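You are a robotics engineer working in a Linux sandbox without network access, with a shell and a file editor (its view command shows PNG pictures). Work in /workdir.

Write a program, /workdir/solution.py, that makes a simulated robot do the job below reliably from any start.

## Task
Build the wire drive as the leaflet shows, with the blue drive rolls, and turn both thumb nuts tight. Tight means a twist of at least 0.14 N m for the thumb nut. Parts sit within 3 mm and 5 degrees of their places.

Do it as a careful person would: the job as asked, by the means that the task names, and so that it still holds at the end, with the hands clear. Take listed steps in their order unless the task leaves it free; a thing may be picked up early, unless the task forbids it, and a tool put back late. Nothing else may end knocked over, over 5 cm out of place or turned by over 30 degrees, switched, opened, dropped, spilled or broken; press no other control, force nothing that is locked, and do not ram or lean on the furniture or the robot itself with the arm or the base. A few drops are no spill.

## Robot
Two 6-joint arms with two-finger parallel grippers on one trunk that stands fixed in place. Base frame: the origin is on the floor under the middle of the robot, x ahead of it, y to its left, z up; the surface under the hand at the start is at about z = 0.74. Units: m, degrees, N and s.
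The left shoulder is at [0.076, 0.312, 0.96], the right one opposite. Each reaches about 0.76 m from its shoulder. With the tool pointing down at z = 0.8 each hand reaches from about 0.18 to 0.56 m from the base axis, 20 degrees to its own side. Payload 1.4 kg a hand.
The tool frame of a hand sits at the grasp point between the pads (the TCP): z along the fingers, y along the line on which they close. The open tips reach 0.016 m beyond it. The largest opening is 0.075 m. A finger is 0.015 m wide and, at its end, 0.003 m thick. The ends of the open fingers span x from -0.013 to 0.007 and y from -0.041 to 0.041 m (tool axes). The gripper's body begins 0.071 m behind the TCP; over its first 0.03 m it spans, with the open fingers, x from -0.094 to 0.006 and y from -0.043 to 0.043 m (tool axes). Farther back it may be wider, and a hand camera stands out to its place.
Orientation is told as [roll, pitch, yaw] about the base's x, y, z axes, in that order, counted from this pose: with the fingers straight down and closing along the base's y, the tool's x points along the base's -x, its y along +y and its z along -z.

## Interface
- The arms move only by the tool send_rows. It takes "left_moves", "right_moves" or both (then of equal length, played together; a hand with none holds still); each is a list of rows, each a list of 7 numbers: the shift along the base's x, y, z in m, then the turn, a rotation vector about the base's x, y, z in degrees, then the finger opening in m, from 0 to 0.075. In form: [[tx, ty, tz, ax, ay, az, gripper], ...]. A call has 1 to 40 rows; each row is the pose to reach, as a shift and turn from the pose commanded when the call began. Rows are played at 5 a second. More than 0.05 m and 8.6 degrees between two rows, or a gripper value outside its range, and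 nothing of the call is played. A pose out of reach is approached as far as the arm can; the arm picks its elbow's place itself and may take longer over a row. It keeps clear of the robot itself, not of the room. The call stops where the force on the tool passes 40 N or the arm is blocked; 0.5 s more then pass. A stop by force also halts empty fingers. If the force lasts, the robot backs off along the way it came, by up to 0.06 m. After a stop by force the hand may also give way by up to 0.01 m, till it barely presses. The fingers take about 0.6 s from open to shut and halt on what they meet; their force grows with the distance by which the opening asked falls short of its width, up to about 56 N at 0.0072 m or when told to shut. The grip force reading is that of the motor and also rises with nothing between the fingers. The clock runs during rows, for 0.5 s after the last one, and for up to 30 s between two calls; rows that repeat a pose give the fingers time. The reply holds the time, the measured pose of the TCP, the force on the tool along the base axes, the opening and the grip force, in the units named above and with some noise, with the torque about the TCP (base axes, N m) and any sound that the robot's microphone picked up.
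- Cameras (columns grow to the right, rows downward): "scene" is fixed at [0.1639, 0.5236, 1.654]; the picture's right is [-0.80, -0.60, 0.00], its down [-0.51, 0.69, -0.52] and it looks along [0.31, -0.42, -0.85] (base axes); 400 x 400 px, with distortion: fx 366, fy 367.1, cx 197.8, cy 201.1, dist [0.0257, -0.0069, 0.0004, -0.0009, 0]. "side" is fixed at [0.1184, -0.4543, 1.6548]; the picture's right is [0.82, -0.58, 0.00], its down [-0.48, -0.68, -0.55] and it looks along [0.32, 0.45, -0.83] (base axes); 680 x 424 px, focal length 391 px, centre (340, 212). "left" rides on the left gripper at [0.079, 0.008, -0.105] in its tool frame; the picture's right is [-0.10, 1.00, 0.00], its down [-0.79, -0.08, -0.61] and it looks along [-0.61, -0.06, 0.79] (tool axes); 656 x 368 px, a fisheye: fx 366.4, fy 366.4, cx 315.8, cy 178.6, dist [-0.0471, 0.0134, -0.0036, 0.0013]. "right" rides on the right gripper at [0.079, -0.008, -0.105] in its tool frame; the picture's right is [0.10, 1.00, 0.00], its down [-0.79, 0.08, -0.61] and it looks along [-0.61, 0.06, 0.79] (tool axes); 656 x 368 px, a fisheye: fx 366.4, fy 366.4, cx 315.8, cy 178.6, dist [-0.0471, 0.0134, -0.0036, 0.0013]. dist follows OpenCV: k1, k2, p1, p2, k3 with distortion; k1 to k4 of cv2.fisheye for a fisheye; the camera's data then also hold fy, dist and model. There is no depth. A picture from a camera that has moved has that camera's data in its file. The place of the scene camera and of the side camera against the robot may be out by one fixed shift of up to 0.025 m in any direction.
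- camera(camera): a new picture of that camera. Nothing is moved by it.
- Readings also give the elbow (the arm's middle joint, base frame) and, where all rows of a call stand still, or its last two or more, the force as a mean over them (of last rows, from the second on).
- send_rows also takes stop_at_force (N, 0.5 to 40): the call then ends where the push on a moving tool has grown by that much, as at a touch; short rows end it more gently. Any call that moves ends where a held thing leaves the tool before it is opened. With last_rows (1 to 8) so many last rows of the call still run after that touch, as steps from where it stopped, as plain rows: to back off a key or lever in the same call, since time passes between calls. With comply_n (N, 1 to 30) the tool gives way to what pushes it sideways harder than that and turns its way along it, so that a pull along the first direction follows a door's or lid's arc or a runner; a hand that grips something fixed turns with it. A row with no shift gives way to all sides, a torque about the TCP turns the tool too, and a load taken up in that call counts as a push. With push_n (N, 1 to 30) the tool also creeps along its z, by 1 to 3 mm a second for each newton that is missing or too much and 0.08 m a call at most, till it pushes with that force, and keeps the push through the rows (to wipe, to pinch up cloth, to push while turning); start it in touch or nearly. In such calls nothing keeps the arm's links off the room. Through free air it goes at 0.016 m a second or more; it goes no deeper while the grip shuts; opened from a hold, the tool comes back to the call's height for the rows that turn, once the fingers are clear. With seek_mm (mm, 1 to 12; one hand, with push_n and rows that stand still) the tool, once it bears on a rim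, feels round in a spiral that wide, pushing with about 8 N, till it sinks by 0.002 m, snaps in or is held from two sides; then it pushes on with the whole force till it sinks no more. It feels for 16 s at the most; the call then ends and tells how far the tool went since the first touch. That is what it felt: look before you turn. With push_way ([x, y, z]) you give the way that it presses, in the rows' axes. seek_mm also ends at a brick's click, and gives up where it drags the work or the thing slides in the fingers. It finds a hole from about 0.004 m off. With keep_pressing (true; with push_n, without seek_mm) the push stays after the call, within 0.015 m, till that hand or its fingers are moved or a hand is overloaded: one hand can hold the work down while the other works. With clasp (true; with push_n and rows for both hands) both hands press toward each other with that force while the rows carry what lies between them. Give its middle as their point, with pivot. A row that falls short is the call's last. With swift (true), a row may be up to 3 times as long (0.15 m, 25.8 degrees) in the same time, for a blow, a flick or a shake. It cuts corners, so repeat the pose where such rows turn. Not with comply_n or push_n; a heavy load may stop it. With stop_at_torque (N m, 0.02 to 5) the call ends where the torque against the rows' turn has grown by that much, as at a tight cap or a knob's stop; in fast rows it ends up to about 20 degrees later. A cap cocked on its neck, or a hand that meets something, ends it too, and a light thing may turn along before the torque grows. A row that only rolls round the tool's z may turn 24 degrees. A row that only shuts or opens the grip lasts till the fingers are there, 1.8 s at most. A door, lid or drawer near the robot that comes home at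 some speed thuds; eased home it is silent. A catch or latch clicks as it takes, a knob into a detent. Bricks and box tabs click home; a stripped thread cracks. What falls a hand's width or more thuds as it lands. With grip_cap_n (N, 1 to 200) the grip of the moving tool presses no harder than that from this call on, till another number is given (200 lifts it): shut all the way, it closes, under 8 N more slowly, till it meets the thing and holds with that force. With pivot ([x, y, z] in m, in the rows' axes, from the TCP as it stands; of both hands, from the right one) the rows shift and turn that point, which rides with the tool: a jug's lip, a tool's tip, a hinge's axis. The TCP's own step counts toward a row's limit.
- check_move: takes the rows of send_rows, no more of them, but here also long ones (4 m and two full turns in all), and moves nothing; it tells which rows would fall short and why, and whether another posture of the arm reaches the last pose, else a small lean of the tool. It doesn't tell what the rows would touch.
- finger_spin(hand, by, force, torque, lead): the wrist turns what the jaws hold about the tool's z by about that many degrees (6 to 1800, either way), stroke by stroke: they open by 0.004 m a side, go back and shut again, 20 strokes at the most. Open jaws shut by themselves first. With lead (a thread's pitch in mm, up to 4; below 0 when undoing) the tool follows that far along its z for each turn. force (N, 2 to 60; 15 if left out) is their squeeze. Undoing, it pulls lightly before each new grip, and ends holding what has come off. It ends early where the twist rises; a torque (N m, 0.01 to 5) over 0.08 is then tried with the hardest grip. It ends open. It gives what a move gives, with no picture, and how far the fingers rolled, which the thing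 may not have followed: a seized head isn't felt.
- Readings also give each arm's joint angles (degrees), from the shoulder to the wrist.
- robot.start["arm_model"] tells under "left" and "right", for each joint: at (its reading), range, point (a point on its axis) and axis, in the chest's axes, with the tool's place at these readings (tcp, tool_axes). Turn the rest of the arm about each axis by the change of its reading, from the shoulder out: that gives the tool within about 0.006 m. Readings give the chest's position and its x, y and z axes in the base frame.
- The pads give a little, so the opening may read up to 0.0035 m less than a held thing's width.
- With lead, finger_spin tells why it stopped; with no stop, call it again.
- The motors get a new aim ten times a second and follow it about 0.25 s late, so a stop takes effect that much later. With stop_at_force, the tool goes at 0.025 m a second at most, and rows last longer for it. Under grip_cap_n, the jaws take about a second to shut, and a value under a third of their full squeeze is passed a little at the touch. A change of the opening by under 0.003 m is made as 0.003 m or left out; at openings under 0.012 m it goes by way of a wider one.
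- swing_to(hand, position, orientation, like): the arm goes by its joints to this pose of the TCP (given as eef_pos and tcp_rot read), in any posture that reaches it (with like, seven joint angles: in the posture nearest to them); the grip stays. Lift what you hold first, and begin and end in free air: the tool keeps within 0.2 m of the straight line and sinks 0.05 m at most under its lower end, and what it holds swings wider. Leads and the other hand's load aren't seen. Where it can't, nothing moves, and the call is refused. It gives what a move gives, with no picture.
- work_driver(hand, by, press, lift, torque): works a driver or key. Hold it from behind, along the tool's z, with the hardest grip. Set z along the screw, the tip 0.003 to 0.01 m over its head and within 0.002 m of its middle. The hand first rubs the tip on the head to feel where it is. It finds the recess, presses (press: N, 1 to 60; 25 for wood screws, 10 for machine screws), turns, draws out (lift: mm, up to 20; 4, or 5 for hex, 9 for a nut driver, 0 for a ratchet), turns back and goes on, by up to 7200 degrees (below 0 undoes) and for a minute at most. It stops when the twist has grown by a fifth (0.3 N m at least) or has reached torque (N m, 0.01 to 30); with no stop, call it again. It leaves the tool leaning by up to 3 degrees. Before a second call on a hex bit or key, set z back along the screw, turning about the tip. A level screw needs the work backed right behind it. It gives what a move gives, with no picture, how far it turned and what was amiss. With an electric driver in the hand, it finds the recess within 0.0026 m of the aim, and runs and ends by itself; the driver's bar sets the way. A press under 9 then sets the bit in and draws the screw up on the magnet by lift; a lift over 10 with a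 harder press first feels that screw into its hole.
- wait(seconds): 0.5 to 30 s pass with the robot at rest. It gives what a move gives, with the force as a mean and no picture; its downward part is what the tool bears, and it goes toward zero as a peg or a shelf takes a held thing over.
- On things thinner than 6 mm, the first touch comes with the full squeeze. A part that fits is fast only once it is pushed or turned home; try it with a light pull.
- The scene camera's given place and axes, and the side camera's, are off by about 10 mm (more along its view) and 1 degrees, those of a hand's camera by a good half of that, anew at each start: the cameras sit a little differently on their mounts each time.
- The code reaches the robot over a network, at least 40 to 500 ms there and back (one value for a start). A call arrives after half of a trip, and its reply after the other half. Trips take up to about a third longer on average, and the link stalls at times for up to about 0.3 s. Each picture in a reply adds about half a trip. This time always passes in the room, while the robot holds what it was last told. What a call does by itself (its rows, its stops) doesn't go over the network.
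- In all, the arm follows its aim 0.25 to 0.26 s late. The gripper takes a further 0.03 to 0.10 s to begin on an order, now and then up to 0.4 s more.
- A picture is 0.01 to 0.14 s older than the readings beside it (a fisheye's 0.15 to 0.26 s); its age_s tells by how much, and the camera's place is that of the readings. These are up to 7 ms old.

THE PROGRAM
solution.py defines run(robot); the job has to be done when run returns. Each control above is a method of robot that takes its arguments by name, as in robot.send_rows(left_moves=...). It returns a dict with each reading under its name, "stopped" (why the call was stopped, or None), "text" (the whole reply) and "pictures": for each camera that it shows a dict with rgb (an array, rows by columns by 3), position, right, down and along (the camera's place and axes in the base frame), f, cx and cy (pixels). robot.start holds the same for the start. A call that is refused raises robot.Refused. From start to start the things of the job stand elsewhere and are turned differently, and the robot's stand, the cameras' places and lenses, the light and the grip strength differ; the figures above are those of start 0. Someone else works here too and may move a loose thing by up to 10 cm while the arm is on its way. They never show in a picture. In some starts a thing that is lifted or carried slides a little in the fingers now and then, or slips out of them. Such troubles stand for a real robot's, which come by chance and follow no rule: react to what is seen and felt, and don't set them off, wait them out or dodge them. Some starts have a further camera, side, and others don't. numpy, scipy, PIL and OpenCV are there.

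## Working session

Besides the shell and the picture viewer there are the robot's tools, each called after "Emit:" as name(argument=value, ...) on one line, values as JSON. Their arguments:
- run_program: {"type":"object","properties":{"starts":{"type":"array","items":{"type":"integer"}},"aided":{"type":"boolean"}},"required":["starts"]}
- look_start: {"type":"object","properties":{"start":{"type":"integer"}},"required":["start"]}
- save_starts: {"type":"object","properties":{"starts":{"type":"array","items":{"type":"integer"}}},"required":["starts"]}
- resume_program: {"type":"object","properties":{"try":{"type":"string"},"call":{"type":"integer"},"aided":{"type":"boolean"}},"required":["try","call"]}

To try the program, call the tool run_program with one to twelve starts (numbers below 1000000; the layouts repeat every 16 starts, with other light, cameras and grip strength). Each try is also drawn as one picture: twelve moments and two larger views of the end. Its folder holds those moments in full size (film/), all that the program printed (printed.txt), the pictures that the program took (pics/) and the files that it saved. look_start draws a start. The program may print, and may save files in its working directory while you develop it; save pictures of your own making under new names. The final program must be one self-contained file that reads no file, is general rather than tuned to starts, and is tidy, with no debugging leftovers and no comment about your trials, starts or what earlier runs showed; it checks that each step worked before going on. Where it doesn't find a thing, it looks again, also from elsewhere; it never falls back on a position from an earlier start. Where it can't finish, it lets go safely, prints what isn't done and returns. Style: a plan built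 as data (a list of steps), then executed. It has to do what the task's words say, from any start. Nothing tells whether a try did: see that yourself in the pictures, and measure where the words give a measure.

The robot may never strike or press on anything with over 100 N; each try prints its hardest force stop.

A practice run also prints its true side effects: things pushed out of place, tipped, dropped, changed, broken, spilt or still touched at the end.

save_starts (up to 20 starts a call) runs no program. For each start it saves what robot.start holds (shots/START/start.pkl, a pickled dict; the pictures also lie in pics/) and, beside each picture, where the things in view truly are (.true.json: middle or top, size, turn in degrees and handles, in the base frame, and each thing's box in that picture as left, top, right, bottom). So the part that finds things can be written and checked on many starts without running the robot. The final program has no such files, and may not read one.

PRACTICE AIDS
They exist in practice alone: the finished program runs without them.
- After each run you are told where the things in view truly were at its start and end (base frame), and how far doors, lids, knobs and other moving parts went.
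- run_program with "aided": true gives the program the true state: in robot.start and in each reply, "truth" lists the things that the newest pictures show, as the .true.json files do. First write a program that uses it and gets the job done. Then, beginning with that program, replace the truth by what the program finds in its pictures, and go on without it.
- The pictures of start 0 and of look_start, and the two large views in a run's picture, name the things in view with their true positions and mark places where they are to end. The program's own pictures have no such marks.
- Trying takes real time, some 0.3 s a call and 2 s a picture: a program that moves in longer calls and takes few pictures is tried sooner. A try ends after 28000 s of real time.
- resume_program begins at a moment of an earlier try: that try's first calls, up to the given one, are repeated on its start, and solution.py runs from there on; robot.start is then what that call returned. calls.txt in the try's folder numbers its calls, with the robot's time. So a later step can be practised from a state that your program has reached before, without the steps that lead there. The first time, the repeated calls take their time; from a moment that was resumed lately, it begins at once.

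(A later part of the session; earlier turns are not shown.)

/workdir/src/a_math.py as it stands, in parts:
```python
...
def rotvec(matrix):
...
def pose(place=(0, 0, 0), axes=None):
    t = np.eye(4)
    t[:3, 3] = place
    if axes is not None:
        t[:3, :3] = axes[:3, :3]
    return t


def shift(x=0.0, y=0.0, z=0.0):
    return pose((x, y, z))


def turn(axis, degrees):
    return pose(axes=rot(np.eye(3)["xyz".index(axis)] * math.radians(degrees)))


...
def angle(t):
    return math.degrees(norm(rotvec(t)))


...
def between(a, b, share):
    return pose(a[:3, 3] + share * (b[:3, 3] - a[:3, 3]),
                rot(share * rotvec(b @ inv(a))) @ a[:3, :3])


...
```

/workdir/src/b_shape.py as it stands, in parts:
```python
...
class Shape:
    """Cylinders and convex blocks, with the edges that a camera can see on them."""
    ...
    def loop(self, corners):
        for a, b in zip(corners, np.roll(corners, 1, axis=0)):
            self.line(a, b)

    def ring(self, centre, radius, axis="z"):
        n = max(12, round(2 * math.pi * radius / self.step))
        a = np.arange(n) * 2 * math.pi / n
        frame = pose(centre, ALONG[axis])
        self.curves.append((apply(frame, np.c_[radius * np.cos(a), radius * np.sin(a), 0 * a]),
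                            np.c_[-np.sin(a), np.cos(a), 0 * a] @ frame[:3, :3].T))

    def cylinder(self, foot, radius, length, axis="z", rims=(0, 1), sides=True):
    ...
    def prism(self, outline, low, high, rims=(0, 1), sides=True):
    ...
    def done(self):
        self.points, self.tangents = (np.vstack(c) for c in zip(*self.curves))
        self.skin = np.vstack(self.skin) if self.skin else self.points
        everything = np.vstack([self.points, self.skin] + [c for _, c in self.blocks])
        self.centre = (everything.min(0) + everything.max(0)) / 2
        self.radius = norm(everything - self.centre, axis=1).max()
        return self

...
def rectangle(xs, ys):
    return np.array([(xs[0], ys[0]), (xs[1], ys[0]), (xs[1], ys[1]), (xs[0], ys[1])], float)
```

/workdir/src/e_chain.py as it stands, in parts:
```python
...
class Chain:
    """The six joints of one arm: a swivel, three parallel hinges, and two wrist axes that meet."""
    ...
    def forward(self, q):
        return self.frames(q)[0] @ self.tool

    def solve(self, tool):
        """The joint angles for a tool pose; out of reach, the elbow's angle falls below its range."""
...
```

View /workdir/v/a.png

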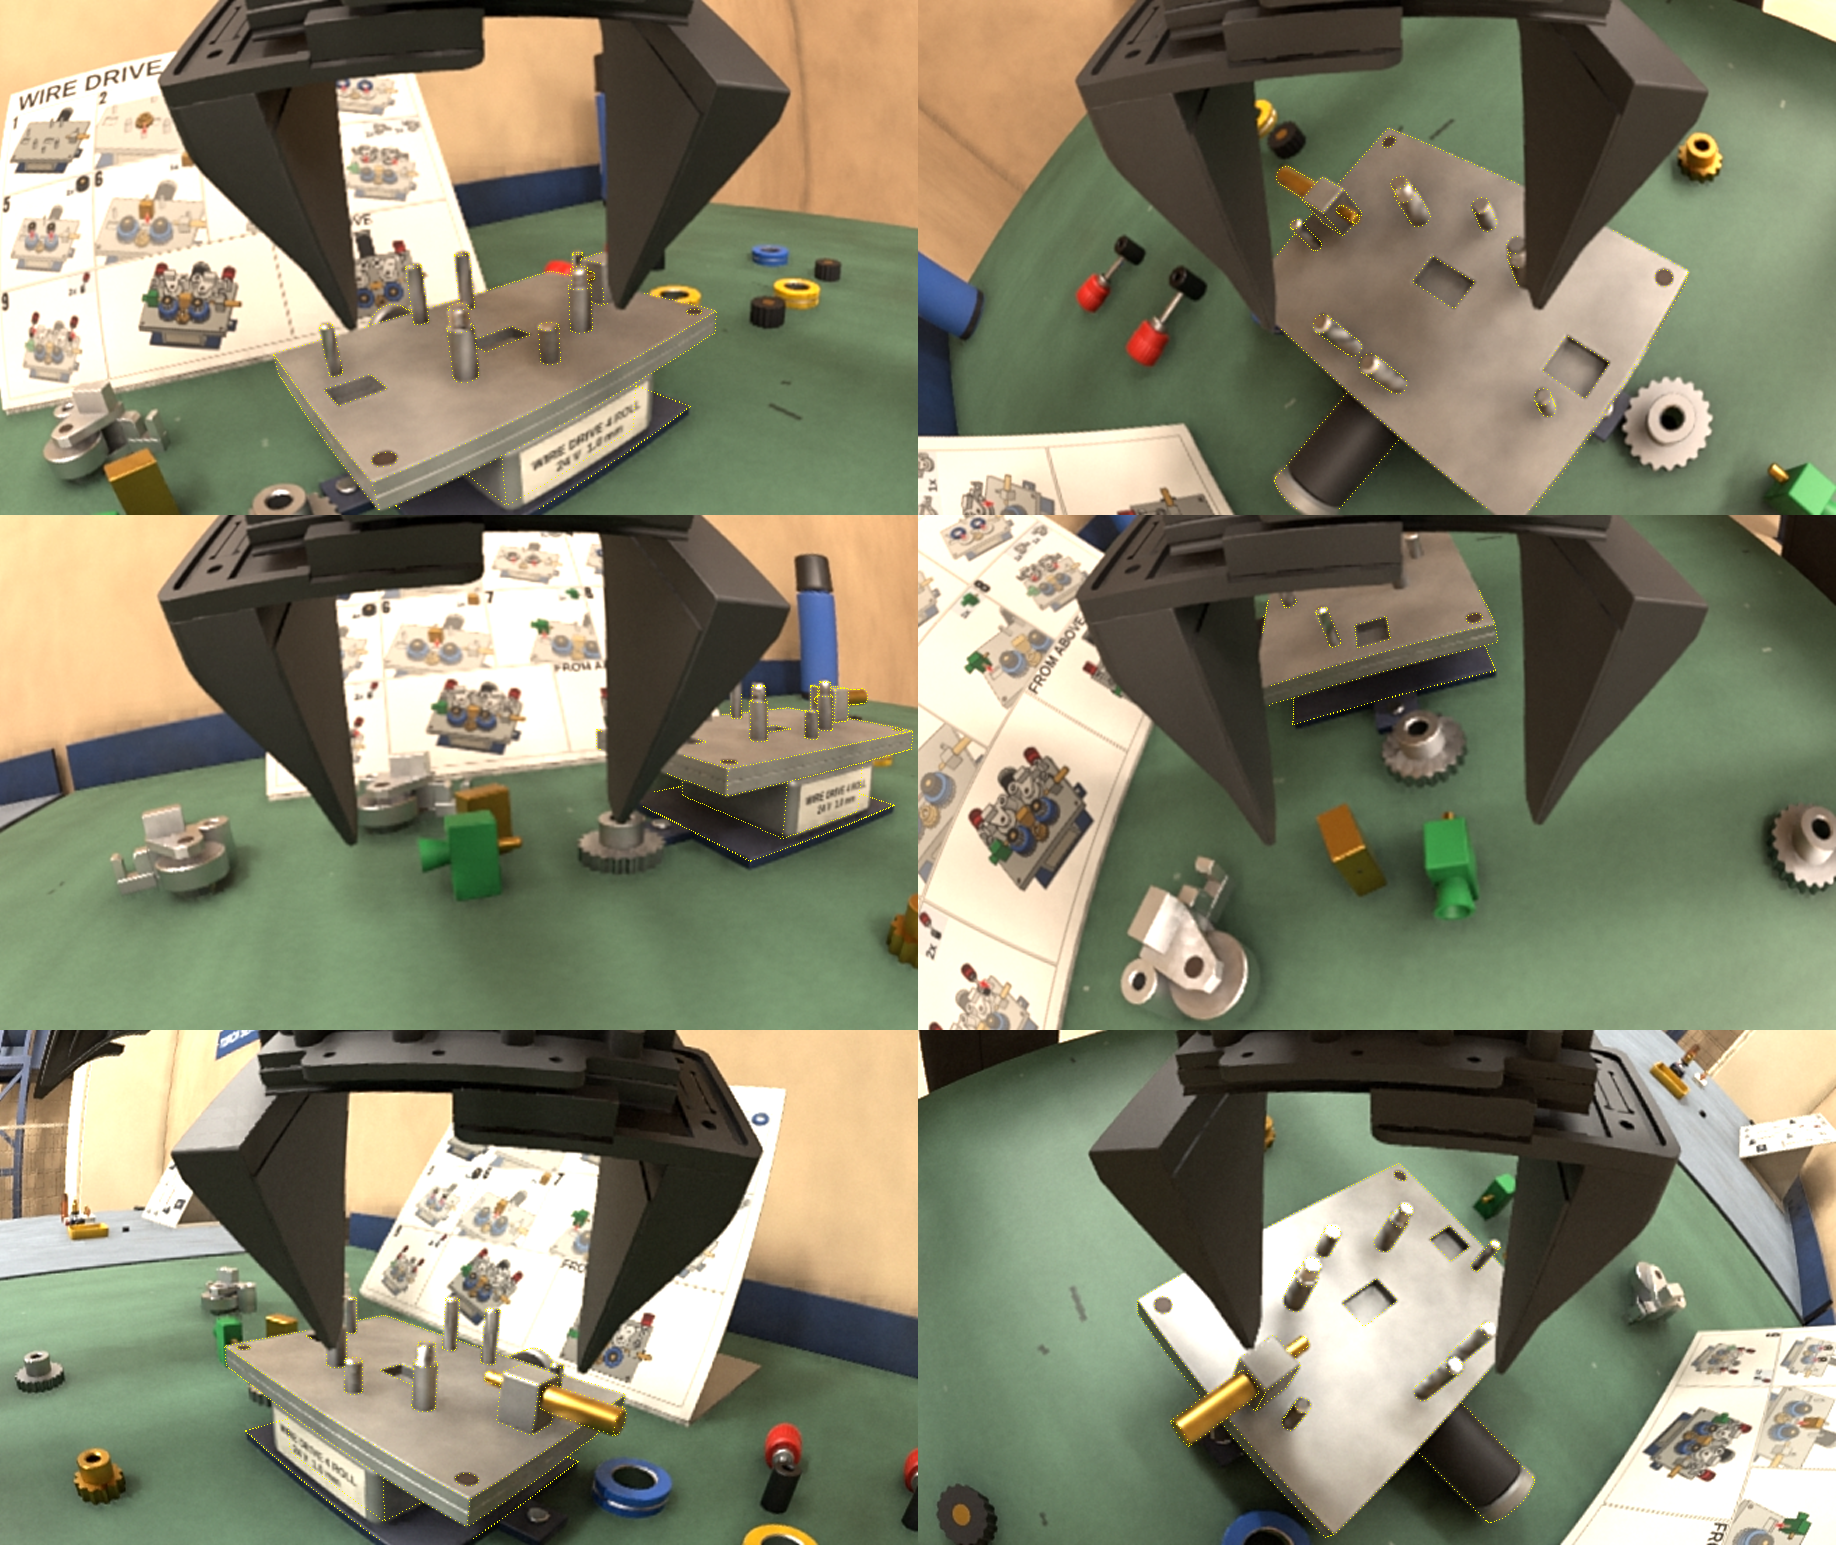

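```bash
cd /workdir && cat > src/c_parts.py <<'EOF'


# ---------------------------------------------------------------- the wire drive
# The plate's frame: x along the wire from inlet to outlet, y towards the motor, z up from its top face.
# A part's frame has its origin in its foot, under its bore where it has one, and lies like the plate's when fitted.

TABLE = -50.0
SMALL_PIN = (0.0, -33.5)
STUDS = ((-31.0, -20.2), (31.0, -20.2))
ARM_PINS = ((-14.0, 46.2), (14.0, 46.2))
SIDE_PINS = ((-69.9, 19.2), (69.9, 19.2))
MIDDLE_POCKET, INLET_POCKET = (0.0, 0.0), (-68.9, 0.0)


def plate_shape():
    s = Shape(2.0)
    s.box((-87.9, 87.9), (-57.9, 61.9), (-11.4, 0))
    s.cylinder((*SMALL_PIN, 0), 3.9, 14.5)
    for side, stud, arm_pin, side_pin in zip((-1, 1), STUDS, ARM_PINS, SIDE_PINS):
        s.ring((side * 79.9, -49.7, 0), 3.85)
        s.cylinder((*stud, 0), 4.95, 20)
        s.cylinder((*stud, 20), 3.65, 8.1, rims=(1,))
        s.cylinder((*arm_pin, 0), 3.9, 28.9)
        s.cylinder((*side_pin, 0), 2.9, 21)
    for (x, y), (a, b) in ((MIDDLE_POCKET, (12.4, 7.35)), (INLET_POCKET, (10.3, 8.35))):
        s.loop(np.c_[rectangle((x - a, x + a), (y - b, y + b)), np.zeros(4)])
    s.box((60.1, 77.4), (-7.45, 7.45), (0, 21.8))
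    s.cylinder((77.4, 0, 14.4), 5.25, 32.1, "x")
    s.cylinder((48, 0, 14.4), 2.1, 12.1, "x")
    s.cylinder((0, 43, -28.8), 16.4, 78.2, "y", rims=(1,))
    s.box((-36.8, 36.8), (-47.6, 43), (-44.7, -11.4), rims=(), sides=False)
    s.box((-69.9, 69.9), (-57.5, 60), (TABLE, -44.7), rims=(1,), sides=False)
    s.box((-98, 98), (-11, 11), (TABLE, -42), rims=(), sides=False)
    return s.done()


def gear_shape(teeth, tip, root, hub, bore, height):
    s = Shape(0.9)
    a = (np.arange(teeth)[:, None] + (-0.39, -0.12, 0.12, 0.39)).ravel() * 2 * math.pi / teeth
    r = np.tile((root, tip, tip, root), teeth)
    s.loop(np.c_[r * np.cos(a), r * np.sin(a), np.full(len(a), 8.3)])
    s.cylinder((0, 0, 0), root + 0.5, 8.2, rims=(), sides=False)
    s.cylinder((0, 0, 8.3), hub, height - 8.3, rims=(1,))
    s.ring((0, 0, height), bore)
    return s.done()


def roll_shape():
    s = Shape(1.2)
    s.cylinder((0, 0, 0.3), 19.95, 11.3)
    s.ring((0, 0, 11.6), 11.35)
    for z in (4.85, 7.15):
        s.ring((0, 0, z), 19.95)
    return s.done()


def nut_shape():
    s = Shape(0.9)
    s.cylinder((0, 0, 0.3), 13.1, 14.5)
    s.ring((0, 0, 14.8), 4.5)
    return s.done()


def middle_guide_shape():
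    s = Shape(1.2)
    s.box((-11.85, 11.85), (-6.87, 6.87), (0.2, 33.8))
    return s.done()


def inlet_guide_shape():
    s = Shape(1.2)
    s.box((-9.78, 9.78), (-7.72, 7.72), (0.1, 33.9))
    s.cylinder((9.78, 0, 20.8), 1.7, 10.9, "x", rims=(1,))
    s.cylinder((-22, 0, 20.8), 4.5, 12.2, "x", rims=(1,), sides=False)
    s.cylinder((-22, 0, 20.8), 7.25, 3, "x", rims=(0,), sides=False)
    return s.done()


def arm_shape(side):
    """A pressure arm whose fork points to that side."""
    s = Shape(1.2)
    flip = np.array([side, 1])
    cheek = np.array([(10.2, 5.4), (6.6, -25.9), (9.4, -34.1), (14.6, -36.7), (22.4, -36.0), (42.2, -3.4), (42.2, 5.4)])
    s.cylinder((0, 0, 0), 10.6, 27.4, rims=(1,))
    s.ring((0, 0, 27.3), 4.2)
    s.ring((0, 0, 27.41), 5.0)
    s.prism(rectangle((15.9, 39.6), (-8.1, 3.7)) * flip, 27.9, 42)
    s.cylinder((side * 16.7, -26, 8.2), 20, 11)
    s.ring((side * 16.7, -26, 27.9), 4.9)
    s.prism(cheek * flip, 22.5, 27.9, rims=(1,), sides=False)
    s.prism(cheek * flip, 0, 4.7, rims=(), sides=False)
    for z in (4.7, 22.5):
        s.line((*cheek[4] * flip, z), (*cheek[5] * flip, z))
    s.prism(rectangle((10.2, 42.2), (-4.5, 5.4)) * flip, 0, 22.5, rims=(), sides=False)
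    s.prism(rectangle((42.2, 66), (-4.5, 5.6)) * flip, 0, 7.4)
    for prong in ((42.2, 51.9), (60.2, 66)):
        s.prism(rectangle(prong, (-4.5, 5.6)) * flip, 7.4, 21.3, rims=(1,))
    return s.done()


def tensioner_shape():
    s = Shape(1.2)
    s.cylinder((0, 0, 0.3), 8.1, 23.3)
    s.ring((0, 0, 23.6), 3.35)
    s.cylinder((0, 7, 12), 2.2, 28, "y", rims=())
    s.cylinder((0, 35, 12), 6.3, 5.5, "y")
    s.cylinder((0, 40.5, 12), 11.55, 22.8, "y")
    return s.done()
EOF
sed -i 's/^    s.ring((0, 0, 27.3), 4.2)\n//' src/c_parts.py
python3 - <<'EOF'
import re
p='/workdir/src/c_parts.py';s=open(p).read()
s=s.replace("    s.ring((0, 0, 27.3), 4.2)\n    s.ring((0, 0, 27.41), 5.0)\n","    s.ring((0, 0, 27.4), 4.2)\n");open(p,'w').write(s)
EOF
cat > src/f_arm.py <<'EOF'


# ---------------------------------------------------------------- moving one arm

class Trouble(Exception):
    """A step did not work out."""


def read_pose(reply, side):
    roll, pitch, yaw = reply[side + "_tcp_rot"]
    return pose(np.array(reply[side + "_eef_pos"]) * 1000, turn("z", yaw) @ turn("y", pitch) @ turn("x", roll) @ DOWN)


class Arm:
    """Moves the tool to poses, making up for the joints' friction and for the errors of their readings."""

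    def __init__(self, robot, side, start):
        self.robot, self.side = robot, side
        self.chain = Chain(start, side)
        self.offsets = np.zeros(6)
        self.friction = np.array([0.3, 0.95, 0.7, 0.6, 0.4, 0.45])
        self.sag = np.zeros(6)
        self.note(start)
        self.command = self.read
        self.asked = self.opening

    def note(self, reply):
        self.reply = reply
        self.read = read_pose(reply, self.side)
        self.opening = reply[self.side + "_opening"] * 1000
        self.force = np.array(reply[self.side + "_contact_force"], float)

    @property
    def joints(self):
        return self.chain.solve(self.read) + self.offsets

    @property
    def tool(self):
        return self.chain.forward(self.joints)

    @property
    def lead(self):
        """How far each joint's command lies ahead of its reading."""
        return self.chain.solve(self.command) - self.chain.solve(self.read)

    def play(self, commands, opening=None, **options):
        """Sends the commanded poses as rows."""
        self.asked = self.asked if opening is None else float(np.clip(opening, 0, 75))
        for first in range(0, len(commands), 40):
            rows = [[*((c[:3, 3] - self.command[:3, 3]) / 1000).tolist(),
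                     *np.degrees(rotvec(c @ inv(self.command))).tolist(), self.asked / 1000]
                    for c in commands[first:first + 40]]
            self.note(self.robot.send_rows(**{self.side + "_moves": rows}, **options))
            self.command = commands[first:first + 40][-1]
        return self.reply

    def commands(self, tools):
        """Commanded poses that lead the joints through these tool poses."""
        q, lead, commands = self.joints, self.lead, []
        for tool in tools:
            goal = self.chain.solve(tool)
            way = np.clip((goal - q) / 0.06, -1, 1)
            lead = lead + np.abs(way) * (self.sag + np.sign(way) * self.friction - lead)
            commands.append(self.chain.forward(goal - self.offsets + lead))
            q = goal
        return commands

    def line(self, goal, step=30.0, begin=None):
        begin = self.tool if begin is None else begin
        count = max(1, math.ceil(norm(goal[:3, 3] - begin[:3, 3]) / step), math.ceil(angle(goal @ inv(begin)) / 6))
        return [between(begin, goal, (k + 1) / count) for k in range(count)]
EOF
cat > solution.py <<'EOF'
import sys; sys.path.insert(0,'/workdir/dev')
from lib import *
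def grasp_pose(p,yaw,tilt): return pose(p,turn('z',yaw)@turn('y',-tilt)@DOWN)
def run(robot):
    A=Arm(robot,'left',robot.start);log=[]
    def go(G,step=30,hold=1,tag='',**kw):
        q0=A.joints;c=A.commands(A.line(G,step));t0=A.reply['time_s'];A.play(c+[c[-1]]*hold,**kw)
        log.append((tag,q0,A.chain.solve(G),A.joints,A.lead,G,A.tool,A.force,A.reply['text']))
        print(tag,'err',A.tool[:3,3]-G[:3,3],'dq',A.joints-A.chain.solve(G),'lead',A.lead,'F',A.force,round(A.reply['time_s']-t0,1))
    rng=np.random.default_rng(1)
    for k in range(8):
        G=grasp_pose((rng.uniform(400,480),rng.uniform(100,300),rng.uniform(850,880)),rng.uniform(-50,30),rng.uniform(0,30))
        go(G,tag='big')
        go(G,tag='again');go(G,tag='again')
        for j in range(3):
            G=pose(rng.normal(0,1.2,3))@G;go(G,tag='small')
        G=shift(0,0,-12)@G;go(G,2,tag='down')
        G=shift(0,0,12)@G;go(G,4,tag='up')
    pickle.dump(log,open('log.pkl','wb'))
    # touch the mat
    for tilt in (0,25):
        G=grasp_pose((290,330,790),0,tilt);go(G,opening=0,tag='pre')
        for z in range(770,738,-3): go(grasp_pose((290,330,z),0,tilt),2,tag='z%d'%z)
        go(G,tag='back')
        go(grasp_pose((290,330,735),0,tilt),2,tag='force',stop_at_force=4.0);print(A.reply['text'])
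        A.note(robot.wait(seconds=1));print(A.reply['text'])
        A.play([shift(0,0,30)@A.command]*3);print(A.reply['text'])
        T=A.read;pos=(T[:3,3]/1000+[0,0,0.02]).tolist()
        A.note(robot.swing_to(hand='left',position=pos,orientation=[0,-tilt,0]));print(pos,A.reply['text'])
        A.command=grasp_pose(np.array(pos)*1000,0,tilt);print(A.lead)
        go(G,tag='back');go(G,tag='again')
    pickle.dump(log,open('log.pkl','wb'))
EOF
```

```text
(no output)
```

Emit:
run_program(starts=[1])

```text
start 1: the program crashed; ended at 0 s after 1 calls; force stops 0; side effects: none; picture: runs/007_start1/film.png
truly, at the start (base frame, m): small gear middle [0.353, 0.11, 0.749], turned -75.0 degrees; large gear middle [0.493, 0.162, 0.75], turned -62.0 degrees; drive roll middle [0.557, -0.055, 0.746], turned -105.0 degrees; left-hand pressure arm middle [0.543, 0.388, 0.761], turned -70.0 degrees; tensioner middle [0.622, -0.127, 0.752], turned -85.0 degrees; large gear middle [0.333, 0.271, 0.75], turned -79.0 degrees; drive roll middle [0.531, -0.315, 0.746], turned -105.0 degrees; right-hand pressure arm middle [0.599, 0.252, 0.761], turned -116.0 degrees; tensioner middle [0.644, -0.227, 0.752], turned -98.0 degrees; middle wire guide middle [0.529, 0.22, 0.757], turned -75.0 degrees; inlet guide middle [0.49, 0.236, 0.757], turned -96.0 degrees; thumb nut middle [0.465, -0.158, 0.747], turned -84.0 degrees; thumb nut middle [0.458, -0.293, 0.747], turned -90.0 degrees; drive roll middle [0.463, -0.215, 0.746], turned -90.0 degrees
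truly, at the end (base frame, m): small gear middle [0.353, 0.11, 0.749], turned -75.0 degrees; large gear middle [0.493, 0.162, 0.75], turned -62.0 degrees; drive roll middle [0.557, -0.055, 0.746], turned -105.0 degrees; left-hand pressure arm middle [0.543, 0.388, 0.761], turned -70.0 degrees; tensioner middle [0.622, -0.127, 0.752], turned -85.0 degrees; large gear middle [0.333, 0.271, 0.75], turned -79.0 degrees; drive roll middle [0.531, -0.315, 0.746], turned -105.0 degrees; right-hand pressure arm middle [0.599, 0.252, 0.761], turned -116.0 degrees; tensioner middle [0.644, -0.227, 0.752], turned -98.0 degrees; middle wire guide middle [0.529, 0.22, 0.757], turned -75.0 degrees; inlet guide middle [0.49, 0.236, 0.757], turned -96.0 degrees; thumb nut middle [0.465, -0.158, 0.747], turned -84.0 degrees; thumb nut middle [0.458, -0.293, 0.747], turned -90.0 degrees; drive roll middle [0.463, -0.215, 0.746], turned -90.0 degrees
Traceback (most recent call last):
  File "solution.py", line 13, in run
    go(G,tag='big')
    ~~^^^^^^^^^^^^^
  File "solution.py", line 7, in go
    q0=A.joints;c=A.commands(A.line(G,step));t0=A.reply['time_s'];A.play(c+[c[-1]]*hold,**kw)
                                                                  ~~~~~~^^^^^^^^^^^^^^^^^^^^^
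  File "/workdir/src/f_arm.py", line 53, in play
    self.note(self.robot.send_rows(**{self.side + "_moves": rows}, **options))
              ~~~~~~~~~~~~~~~~~~~~^^^^^^^^^^^^^^^^^^^^^^^^^^^^^^^^^^^^^^^^^^^
Refused: 0.0751 is not a number from 0 to 0.075
```

```bash
cd /workdir && sed -i 's/        self.asked = self.opening$/        self.asked = min(self.opening, 75.0)/' src/f_arm.py && cat >> solution.py <<'EOF'
_run=run
def run(robot):
    import contextlib
    with open('out.txt','w') as f, contextlib.redirect_stdout(f): _run(robot)
EOF
```

```text
(no output)
```

Emit:
run_program(starts=[1])

```text
start 1: the program crashed; ended at 165 s after 90 calls; force stops 0; side effects: none; picture: runs/008_start1/film.png
truly, at the start (base frame, m): small gear middle [0.353, 0.11, 0.749], turned -75.0 degrees; large gear middle [0.493, 0.162, 0.75], turned -62.0 degrees; drive roll middle [0.557, -0.055, 0.746], turned -105.0 degrees; left-hand pressure arm middle [0.543, 0.388, 0.761], turned -70.0 degrees; tensioner middle [0.622, -0.127, 0.752], turned -85.0 degrees; large gear middle [0.333, 0.271, 0.75], turned -79.0 degrees; drive roll middle [0.531, -0.315, 0.746], turned -105.0 degrees; right-hand pressure arm middle [0.599, 0.252, 0.761], turned -116.0 degrees; tensioner middle [0.644, -0.227, 0.752], turned -98.0 degrees; middle wire guide middle [0.529, 0.22, 0.757], turned -75.0 degrees; inlet guide middle [0.49, 0.236, 0.757], turned -96.0 degrees; thumb nut middle [0.465, -0.158, 0.747], turned -84.0 degrees; thumb nut middle [0.458, -0.293, 0.747], turned -90.0 degrees; drive roll middle [0.463, -0.215, 0.746], turned -90.0 degrees
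truly, at the end (base frame, m): small gear middle [0.353, 0.11, 0.749], turned -75.0 degrees; large gear middle [0.493, 0.162, 0.75], turned -62.0 degrees; drive roll middle [0.557, -0.055, 0.746], turned -105.0 degrees; left-hand pressure arm middle [0.543, 0.388, 0.761], turned -70.0 degrees; tensioner middle [0.622, -0.127, 0.752], turned -85.0 degrees; large gear middle [0.333, 0.271, 0.75], turned -79.0 degrees; drive roll middle [0.531, -0.315, 0.746], turned -105.0 degrees; right-hand pressure arm middle [0.599, 0.252, 0.761], turned -116.0 degrees; tensioner middle [0.644, -0.227, 0.752], turned -98.0 degrees; middle wire guide middle [0.529, 0.22, 0.757], turned -75.0 degrees; inlet guide middle [0.49, 0.236, 0.757], turned -96.0 degrees; thumb nut middle [0.465, -0.158, 0.747], turned -84.0 degrees; thumb nut middle [0.458, -0.293, 0.747], turned -90.0 degrees; drive roll middle [0.463, -0.215, 0.746], turned -90.0 degrees
Traceback (most recent call last):
  File "solution.py", line 36, in run
    with open('out.txt','w') as f, contextlib.redirect_stdout(f): _run(robot)
                                                                  ~~~~^^^^^^^
  File "solution.py", line 23, in run
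    for z in range(770,738,-3): go(grasp_pose((290,330,z),0,tilt),2,tag='z%d'%z)
                                ~~^^^^^^^^^^^^^^^^^^^^^^^^^^^^^^^^^^^^^^^^^^^^^^
  File "solution.py", line 7, in go
    q0=A.joints;c=A.commands(A.line(G,step));t0=A.reply['time_s'];A.play(c+[c[-1]]*hold,**kw)
                                                                  ~~~~~~^^^^^^^^^^^^^^^^^^^^^
  File "/workdir/src/f_arm.py", line 53, in play
    self.note(self.robot.send_rows(**{self.side + "_moves": rows}, **options))
              ~~~~~~~~~~~~~~~~~~~~^^^^^^^^^^^^^^^^^^^^^^^^^^^^^^^^^^^^^^^^^^^
Refused: row 1 steps farther than a row can; nothing moved
```

```bash
cd /workdir && sed 's/  */ /g' runs/008_start1/out.txt | grep -v '^right_\|^chest\|elbow\|_opening\|gripper_force' | cut -c1-260
```

```text
big err [ 0.55 -0.88 -0.82] dq [ 0.14 0.15 -0.03 -0.15 0.03 0.05] lead [ 0.16 0.8 -0.67 -0.44 0.37 0.4 ] F [-1.3 0.5 0.2] 3.0
again err [ 0.25 0.92 -0.02] dq [-0.15 0.09 -0.14 0.09 -0.03 -0.03] lead [-0.16 -1.04 0.15 0.51 0.06 -0.21] F [ 1.6 -1. 0.1] 1.4
again err [-0.65 -0.68 -0.52] dq [ 0.11 -0.32 0.61 -0.56 0.02 0. ] lead [ 0.18 -0.63 0.08 -0.04 0.2 0.16] F [1.6 0.4 0.1] 1.4
small err [-0.79 0.06 -1.52] dq [-0.03 0.39 -0.23 0.35 0. 0.21] lead [ 0.04 0.56 -0.47 0.25 0.13 0.23] F [-2.3 -0.4 -0.6] 1.3
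small err [-0.23 0.41 -0.75] dq [-0.05 0.17 -0.08 0.09 0.02 -0.03] lead [-0.05 -1.12 0.78 -0.69 0.01 -0.42] F [ 2.2 -0.1 -0.4] 1.3
small err [ 2.82 -0.31 2.04] dq [-0. -0.16 -0.25 -0.26 -0.13 -0.14] lead [ 0.3 -0.91 -0.45 -0.36 0.16 0.59] F [ 0.1 0.2 -0.6] 1.4
down err [-1.78 -0.11 -3.26] dq [-0. 0.16 0.55 -0.43 0.01 0.23] lead [ 0.29 0.79 0.14 -0.17 0.38 0.23] F [0. 0.8 0.7] 2.8
up err [ 0.02 -0.41 0.14] dq [ 0.11 -0. -0.04 0.04 0.11 0.02] lead [ 0.17 -0.95 -0.66 0.56 0.18 -0.47] F [ 1.1 -0.2 -1.1] 1.9
big err [-0.66 -0.79 -1.12] dq [ 0.07 0.37 -0.29 0.33 -0.2 -0.08] lead [ 0.23 0.58 -0.41 0.27 -0.2 -0.37] F [-2.3 0.4 0. ] 2.9
again err [ 0.84 1.51 -0.72] dq [-0.18 0.23 -0.18 0.05 0.23 0.27] lead [-0.12 -1.18 0.88 -0.65 0.17 0.18] F [ 0.5 0. -0.2] 1.3
again err [-0.76 -0.59 -1.72] dq [ 0.12 0.02 0.39 -0.4 0.01 0.07] lead [ 0.18 -0.97 0.31 -0.2 -0.41 -0.52] F [ 1.4 -0.9 0.2] 1.4
small err [-0.15 1.2 1.11] dq [-0.19 0. -0.26 0.46 -0.12 -0.24] lead [-0.11 -0.95 -0.44 0.14 -0.28 -0.22] F [ 0. -0.1 -0.5] 1.3
small err [-0.2 0.29 -1.54] dq [ 0.05 -0.12 0.55 -0.63 0.2 0. ] lead [-0.27 1.07 0.15 0.03 0.2 -0.06] F [ 0. -0.6 0. ] 1.4
small err [-3.73 -0.6 -2.03] dq [ 0.17 0.1 0.39 0.21 -0.19 0.02] lead [ 0.13 -1.05 0.3 0.39 -0.21 0.43] F [1.1 0.5 0.7] 1.4
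down err [-0.83 1.1 -2.23] dq [-0.04 0.42 -0.08 0.17 0.22 0.11] lead [-0.25 0.53 0.78 -0.77 0.17 0.09] F [-0.2 -0.3 0.2] 2.4
up err [ 1.97 -0.9 1.57] dq [ 0.01 -0.03 -0.35 -0. -0.13 -0.23] lead [ 0.01 -0.92 -0.35 0.61 -0.27 -0.17] F [ 0.2 0.1 -0.2] 1.9
big err [ 0.05 -0.08 -0.18] dq [ 0.05 0.09 -0.08 0.06 0.09 0.06] lead [-0.35 -1.04 0.78 -0.66 -0.49 -0.51] F [ 0.4 -0.2 -1.4] 2.3
again err [-0.05 -0.08 -0.18] dq [ 0.05 0.07 -0.05 0.05 0.09 0.06] lead [-0.36 -1.02 0.75 -0.66 -0.49 -0.51] F [ 1.3 -0.8 -0.6] 1.3
again err [-0.05 -0.08 -0.18] dq [ 0.05 0.07 -0.05 0.05 0.09 0.06] lead [-0.36 -1.02 0.76 -0.66 -0.49 -0.51] F [ 1.1 0.1 -0.4] 1.4
small err [-1.99 -0.53 -0.46] dq [ 0.05 -0.09 0.2 0.21 -0.06 0.1 ] lead [-0.35 -0.86 0.53 0.39 -0.34 -0.55] F [ 1.3 0.2 -0.3] 1.3
small err [ 1.91 -0.61 -0.38] dq [ 0.21 0.27 -0.25 -0.2 0.22 -0.02] lead [ 0.06 0.68 -0.45 -0.4 0.18 -0.5 ] F [-1.7 0.7 -0.3] 1.4
small err [-0.09 0.46 -0.81] dq [-0.01 -0.03 0.25 -0.31 0.11 -0.15] lead [-0.3 -0.92 0.45 -0.29 -0.51 -0.35] F [ 1.3 0.6 -0.2] 1.4
down err [-1.09 0.06 -3.01] dq [-0.05 0.47 0.07 -0.06 -0.09 -0.03] lead [-0.19 0.48 0.63 -0.54 -0.32 0.44] F [-0.1 -0.4 -0.4] 2.4
up err [ 1.31 -0.24 1.59] dq [ 0.04 0.22 -0.7 0.6 0.03 0.14] lead [ 0.07 -1.17 0. 0. 0.27 0.3 ] F [ 0.1 -0.4 0.1] 1.9
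big err [-0.04 -1.1 -2.39] dq [ 0.18 0.36 -0. -0.2 0.13 0.22] lead [ 0.12 0.59 -0.7 0.8 0.27 0.23] F [-1.8 1.4 -1.1] 2.5
again err [0.56 0.2 0.21] dq [-0.14 0.16 -0.3 0.21 -0.3 -0.29] lead [-0.16 -1.11 -0.31 0.39 -0.1 -0.17] F [ 0.5 -0.8 -1.4] 1.5
again err [-0.44 -1. -2.19] dq [ 0.1 0.22 0.17 -0.28 -0.11 0.05] lead [ 0.2 -1.17 0.53 -0.32 0.51 0.4 ] F [ 2.1 -0.6 -1. ] 1.3
small err [-0.78 0.4 0.09] dq [-0.04 0.09 -0.19 0.42 -0.06 0.02] lead [ 0.01 -1.04 -0.51 0.18 0.46 0.4 ] F [ 0.6 -1.2 -0.3] 1.3
small err [ 0.65 1.12 -0.52] dq [-0.13 0.03 0.08 -0.16 0.12 0.01] lead [-0.17 0.92 0.38 -0.43 0.31 -0.46] F [-0.7 -1. -0.7] 1.5
small err [-1.83 -0.68 -2.18] dq [ 0.13 0.37 -0.11 0.35 -0.13 0. ] lead [ 0.17 0.58 -0.59 0.25 -0.27 -0.09] F [-1.7 0.7 0.1] 1.3
down err [-0.53 1.42 -2.18] dq [-0.14 0.6 -0.48 0.63 0.03 -0.05] lead [-0.13 0.35 1.18 -1.23 0.33 -0.04] F [ 0.1 -0.1 0.6] 2.4
up err [ 0.27 -0.98 0.02] dq [ 0.1 0.33 -0.54 0.43 -0.04 0.05] lead [ 0.19 -1.28 -0.16 0.17 0.07 0.23] F [-0.9 0.3 -0.9] 1.9
big err [ 0.08 0.26 -1.59] dq [-0.05 0.52 -0.46 0.37 -0.04 -0.01] lead [-0.25 0.43 -0.24 0.23 -0.36 -0.44] F [-1.9 0.4 0. ] 2.2
again err [-0.32 -1.44 -2.59] dq [ 0.26 0.39 -0.01 -0.07 0.14 0.01] lead [-0.05 -1.34 0.71 -0.52 0.02 -0.28] F [ 1.4 -0.1 -0.2] 1.4
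again err [-2.92 -0.04 -1.69] dq [-0.04 0.17 0.16 0.43 -0.2 -0.01] lead [-0.26 -1.12 0.55 0.17 -0.2 -0.29] F [ 1.1 -0.3 0.3] 1.4
small err [-0.38 0.53 -0.62] dq [-0.02 0.14 -0.07 0.14 0.13 0.03] lead [-0.25 -1.09 0.63 -0.74 0.27 -0.41] F [ 1.7 -0.8 0.1] 1.4
small err [ 0.04 -0.71 -0.86] dq [ 0.01 0.32 -0.31 0.26 -0.3 -0.25] lead [-0.26 -1.27 1.01 -0.86 -0.1 -0.19] F [ 2.7 0.6 -0.5] 1.3
small err [-0.54 0.48 -0.58] dq [-0.05 0.22 -0.2 0.3 0.07 0.19] lead [-0.25 -1.17 0.9 -0.9 0.33 0.26] F [ 1.4 -0.5 0. ] 1.4
down err [-0.74 -0.72 -2.78] dq [ 0.14 0.42 -0.02 0.02 0.06 -0.02] lead [-0.06 0.53 0.72 -0.61 -0.27 -0.42] F [ 0.2 -0.5 0.7] 2.3
up err [0.26 0.38 0.02] dq [-0.02 0.46 -0.74 0.69 0.05 -0.09] lead [-0.27 -1.41 0.04 -0.09 -0.4 -0.03] F [ 0.9 -0.2 -1. ] 2.0
big err [-0.24 -0.83 -0.84] dq [ 0.19 -0.02 0.25 -0.34 0.15 0.16] lead [ 0.11 -0.93 0.45 -0.26 0.25 0.29] F [ 1.2 -0.3 -1.2] 2.0
again err [ 0.16 -0.03 0.66] dq [-0.1 0.05 -0.24 0.27 -0.26 -0.2 ] lead [-0.2 -0.22 -0.46 0.33 -0.13 -0.25] F [-0.3 0.6 -0.2] 1.4
again err [-0.44 -0.73 0.16] dq [ 0.23 0.01 -0.07 0.14 0.26 0.2 ] lead [ 0.07 -0.85 0.77 -0.74 0.14 0.25] F [ 1.6 -0.4 0.3] 1.4
small err [-1.15 -0.51 -1.33] dq [ 0.08 -0.02 0.34 -0.23 -0.14 -0.13] lead [-0.38 -0.34 0.36 -0.36 -0.26 -0.32] F [ 1.3 -0.8 -0.4] 1.3
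small err [ 0.13 0.33 -0.69] dq [ 0.09 0.13 -0.02 -0.02 0.38 0.26] lead [-0.23 -1.08 0.72 -0.31 0.02 0.19] F [ 1.1 -0.9 -0.4] 1.3
small err [-1.3 -0.11 -2.23] dq [-0.06 0.17 0.28 -0.17 -0.32 -0.08] lead [-0.24 0.78 0.42 -0.43 -0.07 -0.37] F [0.4 0. 0.5] 1.4
down err [-2.2 -0.21 -4.83] dq [ 0.22 0.58 0.32 -0.22 0.26 0.2 ] lead [-0.09 0.37 0.38 -0.38 0.14 0.06] F [ 0.4 -0.8 0.7] 2.2
up err [ 1. -0.61 0.87] dq [ 0. -0.02 -0.16 -0.04 -0.14 -0.11] lead [-0.3 -0.93 -0.54 0.64 -0.26 -0.34] F [ 1. -1. -0.8] 2.2
big err [-0.3 -1.03 -0.16] dq [ 0.1 0.13 -0.18 0.13 -0.08 0.04] lead [ 0.19 0.82 -0.52 0.48 -0.32 -0.49] F [-2. 0.7 0.1] 1.9
again err [ 1.7 1.67 -0.56] dq [-0.1 0.08 -0. -0.22 0.47 -0.06] lead [-0.2 -1.03 0.7 -0.38 -0.07 -0.41] F [ 1.8 -0.7 0.8] 1.4
again err [-3.3 0.07 -0.86] dq [ 0.12 0.13 -0.03 0.7 -0.13 0.03] lead [ 0.18 -1.08 0.73 -0.1 -0.27 0.39] F [ 0.4 -0.2 0. ] 1.4
small err [ 4.67 -0.79 4.29] dq [-0.08 -0.08 -0.82 -0.1 0.15 -0.2 ] lead [-0.22 -0.87 0.12 -0.5 0.25 -0.26] F [-2.6 0.9 0.2] 1.5
small err [-1.24 -1.98 0.6 ] dq [ 0.21 0.24 -0.55 0.62 -0.23 0.03] lead [ 0.09 0.71 1.25 -0.02 -0.17 0.41] F [-0.5 -1.2 0.4] 1.4
small err [ 1. -0.07 -2.64] dq [ 0. 0.49 -0.23 -0.13 0.16 0.13] lead [ 0.19 0.46 -0.47 -0.47 0.25 0.31] F [-3.5 1. -0.7] 1.3
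down err [-1.1 -0.57 -2.14] dq [ 0.15 0.18 0.18 -0.12 0.07 0.07] lead [ 0.03 0.42 0.51 -0.48 -0.45 -0.49] F [ 0.2 0.2 -0.1] 2.2
up err [ 0.9 1.03 -0.54] dq [-0.21 0.44 -0.64 0.5 -0.2 -0.28] lead [-0.08 -1.39 -0.07 0.11 -0.22 -0.18] F [ 0.2 0.7 -1.3] 1.9
big err [-0.73 0.15 -0.12] dq [ 0.01 -0.13 0.19 -0.05 0.1 0.19] lead [-0.31 -0.82 0.51 -0.55 -0.49 0.26] F [ 0.8 0.3 -0.7] 2.2
again err [-0.83 0.35 -1.02] dq [-0.07 0.16 -0.05 0.22 -0.13 -0.18] lead [-0.24 0.79 -0.65 0.24 -0.26 -0.28] F [-1.7 -0.1 0.3] 1.3
again err [ 0.37 -1.65 0.58] dq [ 0.21 0.01 -0.14 0.05 -0.01 0.2 ] lead [ 0.09 -0.96 0.53 -0.65 0.42 0.25] F [ 1.4 0.5 -0.7] 1.4
small err [-1.58 -0.25 1.02] dq [ 0.03 -0.45 0.34 0.05 -0.1 0.03] lead [-0.33 -0.5 0.24 0.56 -0.05 -0.48] F [ 0.3 -0.2 -0.1] 1.3
small err [ 0.96 -1.5 -1.66] dq [ 0.21 0.55 -0.35 0.01 0.11 0.36] lead [ 0.09 0.4 -0.35 -0.61 0.3 0.09] F [-0.7 0.3 0.6] 1.4
small err [2.15 0.03 1.77] dq [-0.08 -0.08 -0.2 -0.19 -0.09 -0.04] lead [-0.22 -0.65 -0.5 -0.41 -0.3 -0.41] F [-0.5 -0.3 -0.5] 1.4
down err [-1.75 -0.47 -5.13] dq [ 0.14 0.66 0.28 -0.32 0.05 -0.09] lead [ 0.05 0.29 0.42 -0.28 0.23 0.15] F [-1.5 -0.4 0.8] 2.5
up err [0.55 0.13 1.06] dq [-0.11 -0.04 -0.2 0.18 -0.17 0.08] lead [-0.17 -0.91 -0.5 0.42 0.02 0.31] F [-0.3 0.2 -1.1] 2.4
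pre err [-5.3 -1. -2. ] dq [ 0.05 0.57 0.18 0.57 -0.06 0.05] lead [-0.35 0.38 0.52 0.03 0.46 -0.5 ] F [ 0.2 -1. 0.2] 2.6
z770 err [-4.1 0.3 -2.8] dq [-0.08 0.88 -0.06 0.37 0.13 -0.07] lead [-0.24 0.07 0.76 -0.97 0.29 -0.4 ] F [-0.9 -0.3 0.8] 3.2
z767 err [-2.1 -1.5 0.2] dq [ 0.26 -0.14 0.25 0.21 -0.07 0.06] lead [-0.06 -0.81 0.45 -0.8 -0.32 0.23] F [ 1.1 -0.3 -1.1] 1.7
z764 err [ 0.6 0.5 -1.4] dq [-0.03 0.61 -0.4 0.08 0.13 0.07] lead [-0.27 0.34 -0.23 -0.68 0.09 -0.3 ] F [-0.4 0.8 -0.4] 1.8
z761 err [-0.7 -1. -0.5] dq [ 0.05 0.08 0.09 -0.03 -0.29 -0.15] lead [-0.07 0.05 0.61 -0.56 -0.11 -0.3 ] F [0.1 0.1 0.7] 1.4
z758 err [-2.5 -0.3 -2.1] dq [ 0.06 0.52 0.1 -0.03 0.16 0.36] lead [-0.28 0.43 0.54 -0.56 0.24 0.09] F [ 0.3 -0.1 0.7] 1.6
z755 err [-2.7 -0.1 -0.1] dq [-0.11 0.18 -0.06 0.59 -0.12 -0.11] lead [-0.18 0.74 0.61 -1.19 -0.28 -0.34] F [-0.1 -1.1 5. ] 1.6
z752 err [-2.6 -0.9 2.8] dq [ 0.13 -0.42 -0.14 1.27 -0.02 0.03] lead [ 0.17 1.37 0.84 -1.87 0.42 0.42] F [-0.7 0.3 7. ] 1.5
z749 err [-2.7 0.2 5.6] dq [-0.09 -1. -0.23 1.93 0.07 0.11] lead [-0.19 1.95 0.93 -2.52 0.34 -0.06] F [-0.9 -2.3 10.8] 2.0
z746 err [-2.7 -0.7 8.2] dq [ 0.07 -1.4 -0.49 2.81 -0.1 -0.23] lead [ 0.14 2.35 1.19 -3.41 -0.13 -0.18] F [-1.3 -0.3 14.9] 2.2
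z743 err [-2.8 -0. 11.1] dq [-0.03 -1.95 -0.65 3.59 0.11 0.17] lead [-0.15 2.9 1.35 -4.18 0.21 0.28] F [-0.8 -1.1 18.8] 2.4
z740 err [-2.7 -0.4 13.9] dq [ 0.03 -2.53 -0.73 4.26 0.01 0.03] lead [ 0.01 3.48 1.42 -4.86 -0.33 -0.46] F [-1.3 -0.2 21.4] 2.8
back err [ 2.8 -0.1 2.3] dq [ 0.04 -0.18 -0.56 0.45 -0.13 -0.16] lead [-0.15 -0.77 -0.14 0.15 -0.2 -0.29] F [ 1.1 -1. -0.8] 1.6
force err [-2.4 -0.3 20.3] dq [-0.07 -4.3 -0.33 5.06 -0.15 -0.17] lead [-0.15 5.25 1.03 -5.65 0.49 0.58] F [0.4 1. 1.6] 5.3
time_s: 140.8
left_eef_pos: [0.2876, 0.3297, 0.7553]
left_tcp_rot: [-0.2, 0.4, -0.1]
left_contact_force: [0.4, 1.0, 1.6]
left_moment: [0.01, -0.01, 0.01]
left_joint angles: [-6.3, 24.3, 0.0, 134.0, 22.2, 89.9, -6.3]
left joints allow a turn about the tool's z of: [120.0, -130.0]
stopped in row 20 (left hand): the force on the tool changed by as much as was asked; the commanded pose now lies on the row's line, as far along as the tool got
time_s: 142.7
left_eef_pos: [0.2871, 0.3297, 0.7554]
left_tcp_rot: [-0.2, 0.5, 0.1]
left_contact_force: [0.8, 0.1, -0.2]
left_mean force: [0.08, -0.22, 0.9]
left_moment: [-0.01, -0.03, 0.01]
left_joint angles: [-6.3, 24.3, 0.0, 133.9, 22.3, 89.9, -6.2]
time_s: 144.4
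left_eef_pos: [0.2818, 0.3292, 0.7818]
left_tcp_rot: [-0.3, 1.6, 0.1]
left_contact_force: [-0.4, 0.4, -0.9]
left_mean force: [0.16, -0.07, -0.92]
left_moment: [0.01, -0.03, -0.01]
left_joint angles: [-6.3, 19.2, 0.0, 133.0, 29.4, 89.9, -6.2]
left joints allow a turn about the tool's z of: [120.0, -130.0]
[0.2818, 0.3292, 0.8018000000000001] time_s: 145.6
left_eef_pos: [0.2835, 0.3287, 0.7993]
left_tcp_rot: [-0.1, -0.1, 0.0]
left_contact_force: [0.3, -0.7, -0.5]
left_moment: [0.0, -0.02, 0.0]
left_joint angles: [-6.2, 14.9, 0.0, 133.0, 32.1, 89.9, -6.2]
[-0.08 -0.65 0.12 0.62 0.11 -0.08]
back err [ 0.4 0.5 -1.5] dq [-0.02 0.51 -0.2 -0.12 0.12 -0.02] lead [-0.27 0.44 -0.5 -0.48 0.28 -0.41] F [-1.1 -0.5 1.2] 1.3
again err [-2.7 -1.1 0.1] dq [ 0.01 -0.22 0.36 0.19 -0.27 0.01] lead [-0.07 -0.73 0.34 0.41 -0.13 -0.11] F [ 1. -0.2 0.3] 1.4
pre err [-1. -0.2 0.6] dq [ 0.55 2.21 -3.74 5.46 0.77 0.1 ] lead [-0.85 -3.16 4.44 -6.06 -1.17 -0.54] F [ 0.9 -0.1 0.8] 2.0
z770 err [-10.3 -1.3 10.5] dq [ 0.66 0.24 -7.18 15.69 1.01 0.18] lead [ -0.96 0.71 7.88 -16.29 -1.41 -0.64] F [-0.1 -0.7 1.2] 2.0
z767 err [-7.5 -0.2 12.6] dq [ 0.68 0.4 -8.44 17.27 1.2 -0.11] lead [ -0.97 0.55 9.14 -17.87 -1.59 -0.34] F [ 0.6 0.2 -0.1] 2.9
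z764 err [-7.5 -1. 14. ] dq [ 0.66 0.32 -9.21 18.85 1.05 0.42] lead [ -0.96 0.63 9.91 -19.45 -1.44 -0.06] F [-0.2 0.2 -0.1] 3.0
z761 err [-9.5 -0.6 14.2] dq [ 0.81 0.27 -9.6 20.16 1.35 -0.04] lead [ -1.1 0.68 10.3 -20.76 -1.75 -0.4 ] F [1.2 1. 0.9] 3.3
z758 err [-9.5 -1. 15.9] dq [ 0.77 0.16 -10.48 21.98 1.18 -0.01] lead [ -1.07 0.79 11.18 -22.58 -1.57 0.13] F [ 1.3 0. -0.7] 3.3
```

```bash
cd /workdir && tail -5 runs/008_start1/calls.txt; cat > solution.py <<'EOF'
import sys; sys.path.insert(0,'/workdir/dev')
from lib import *
def grasp_pose(p,yaw,tilt): return pose(p,turn('z',yaw)@turn('y',-tilt)@DOWN)
def _run(robot):
    A=Arm(robot,'left',robot.start);log=[];c=A.chain
    f=np.array([0.28,0.8,0.7,0.6,0.4,0.45]);sg=np.array([1,1,-1,1,1,1])
    rng=np.random.default_rng(1)
    for G in (grasp_pose((480,70,850),-20,12),grasp_pose((400,280,820),30,0)):
        A.play(A.line(G,30,A.command));q=c.solve(G)
        for name,amps in (('a',np.repeat([1.5,-1.4,1.3,-1.2,1.1,-1.0,.9,-.8],1)),('b',np.repeat([2.2,-2,1.8,-1.6,1.4,-1.2,1.0,-.8],1)),('c',np.repeat([1.4,-1.25,1.1,-0.95,.8,-.65],2)),
             ('d',np.linspace(2.0,0.6,16)*(-1)**np.arange(16)),('e',np.repeat([1.2,-1.1,1.0,-.9,.8,-.7,.6,-.5],2))):
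            L=[]
            for k in range(6):
                p=c.forward(q+f*2*rng.choice([-1,1],6))
                A.play([p]*3+[G]*2+[c.forward(q+f*sg*a) for a in amps]+[G]*2)
                L.append(np.r_[A.lead,A.read[:3,3]-G[:3,3]])
            print(name,'mean',np.mean(L,0),'sd',np.std(L,0),flush=True);log.append((name,G,L))
        print(np.array(A.reply['left_joint angles'])[JOINTS]-A.joints)
        L=[]
        for k in range(4): A.note(robot.wait(seconds=2));print(A.lead,A.read[:3,3]-G[:3,3])
    pickle.dump(log,open('log.pkl','wb'))
    for x,tilt in ((290,25),(290,15),(330,25),(330,35),(250,0),(220,0),(370,45)):
        G=grasp_pose((x,300,775),0,tilt);rows=[[*((t[:3,3]-A.command[:3,3])/1000).tolist(),*np.degrees(rotvec(t@inv(A.command))).tolist(),0.075] for t in A.line(G,30,A.command)]
        r=robot.check_move(left_moves=rows);print(x,tilt,c.solve(G),r['text'][:400],[k for k in r])
    G=grasp_pose((290,300,790),0,35);A.play(A.line(G,30,A.command));print(A.reply['text'],A.reply['stopped'],A.joints,c.solve(G))
def run(robot):
    import contextlib
    with open('out.txt','w') as f, contextlib.redirect_stdout(f): _run(robot)
EOF
```

```text
85 152.3 s send_rows
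86 155.2 s send_rows
87 158.2 s send_rows
88 161.5 s send_rows
89 164.8 s send_rows
```

Emit:
run_program(starts=[1])

```text
start 1: the program ran to its end; ended at 323 s after 78 calls; force stops 0; side effects: none; picture: runs/009_start1/film.png
truly, at the start (base frame, m): small gear middle [0.353, 0.11, 0.749], turned -75.0 degrees; large gear middle [0.493, 0.162, 0.75], turned -62.0 degrees; drive roll middle [0.557, -0.055, 0.746], turned -105.0 degrees; left-hand pressure arm middle [0.543, 0.388, 0.761], turned -70.0 degrees; tensioner middle [0.622, -0.127, 0.752], turned -85.0 degrees; large gear middle [0.333, 0.271, 0.75], turned -79.0 degrees; drive roll middle [0.531, -0.315, 0.746], turned -105.0 degrees; right-hand pressure arm middle [0.599, 0.252, 0.761], turned -116.0 degrees; tensioner middle [0.644, -0.227, 0.752], turned -98.0 degrees; middle wire guide middle [0.529, 0.22, 0.757], turned -75.0 degrees; inlet guide middle [0.49, 0.236, 0.757], turned -96.0 degrees; thumb nut middle [0.465, -0.158, 0.747], turned -84.0 degrees; thumb nut middle [0.458, -0.293, 0.747], turned -90.0 degrees; drive roll middle [0.463, -0.215, 0.746], turned -90.0 degrees
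truly, at the end (base frame, m): small gear middle [0.353, 0.11, 0.749], turned -75.0 degrees; large gear middle [0.493, 0.162, 0.75], turned -62.0 degrees; drive roll middle [0.557, -0.055, 0.746], turned -105.0 degrees; left-hand pressure arm middle [0.543, 0.388, 0.761], turned -70.0 degrees; tensioner middle [0.622, -0.127, 0.752], turned -85.0 degrees; large gear middle [0.333, 0.271, 0.75], turned -79.0 degrees; drive roll middle [0.531, -0.315, 0.746], turned -105.0 degrees; right-hand pressure arm middle [0.599, 0.252, 0.761], turned -116.0 degrees; tensioner middle [0.644, -0.227, 0.752], turned -98.0 degrees; middle wire guide middle [0.529, 0.22, 0.757], turned -75.0 degrees; inlet guide middle [0.49, 0.236, 0.757], turned -96.0 degrees; thumb nut middle [0.465, -0.158, 0.747], turned -84.0 degrees; thumb nut middle [0.458, -0.293, 0.747], turned -90.0 degrees; drive roll middle [0.463, -0.215, 0.746], turned -90.0 degrees
```

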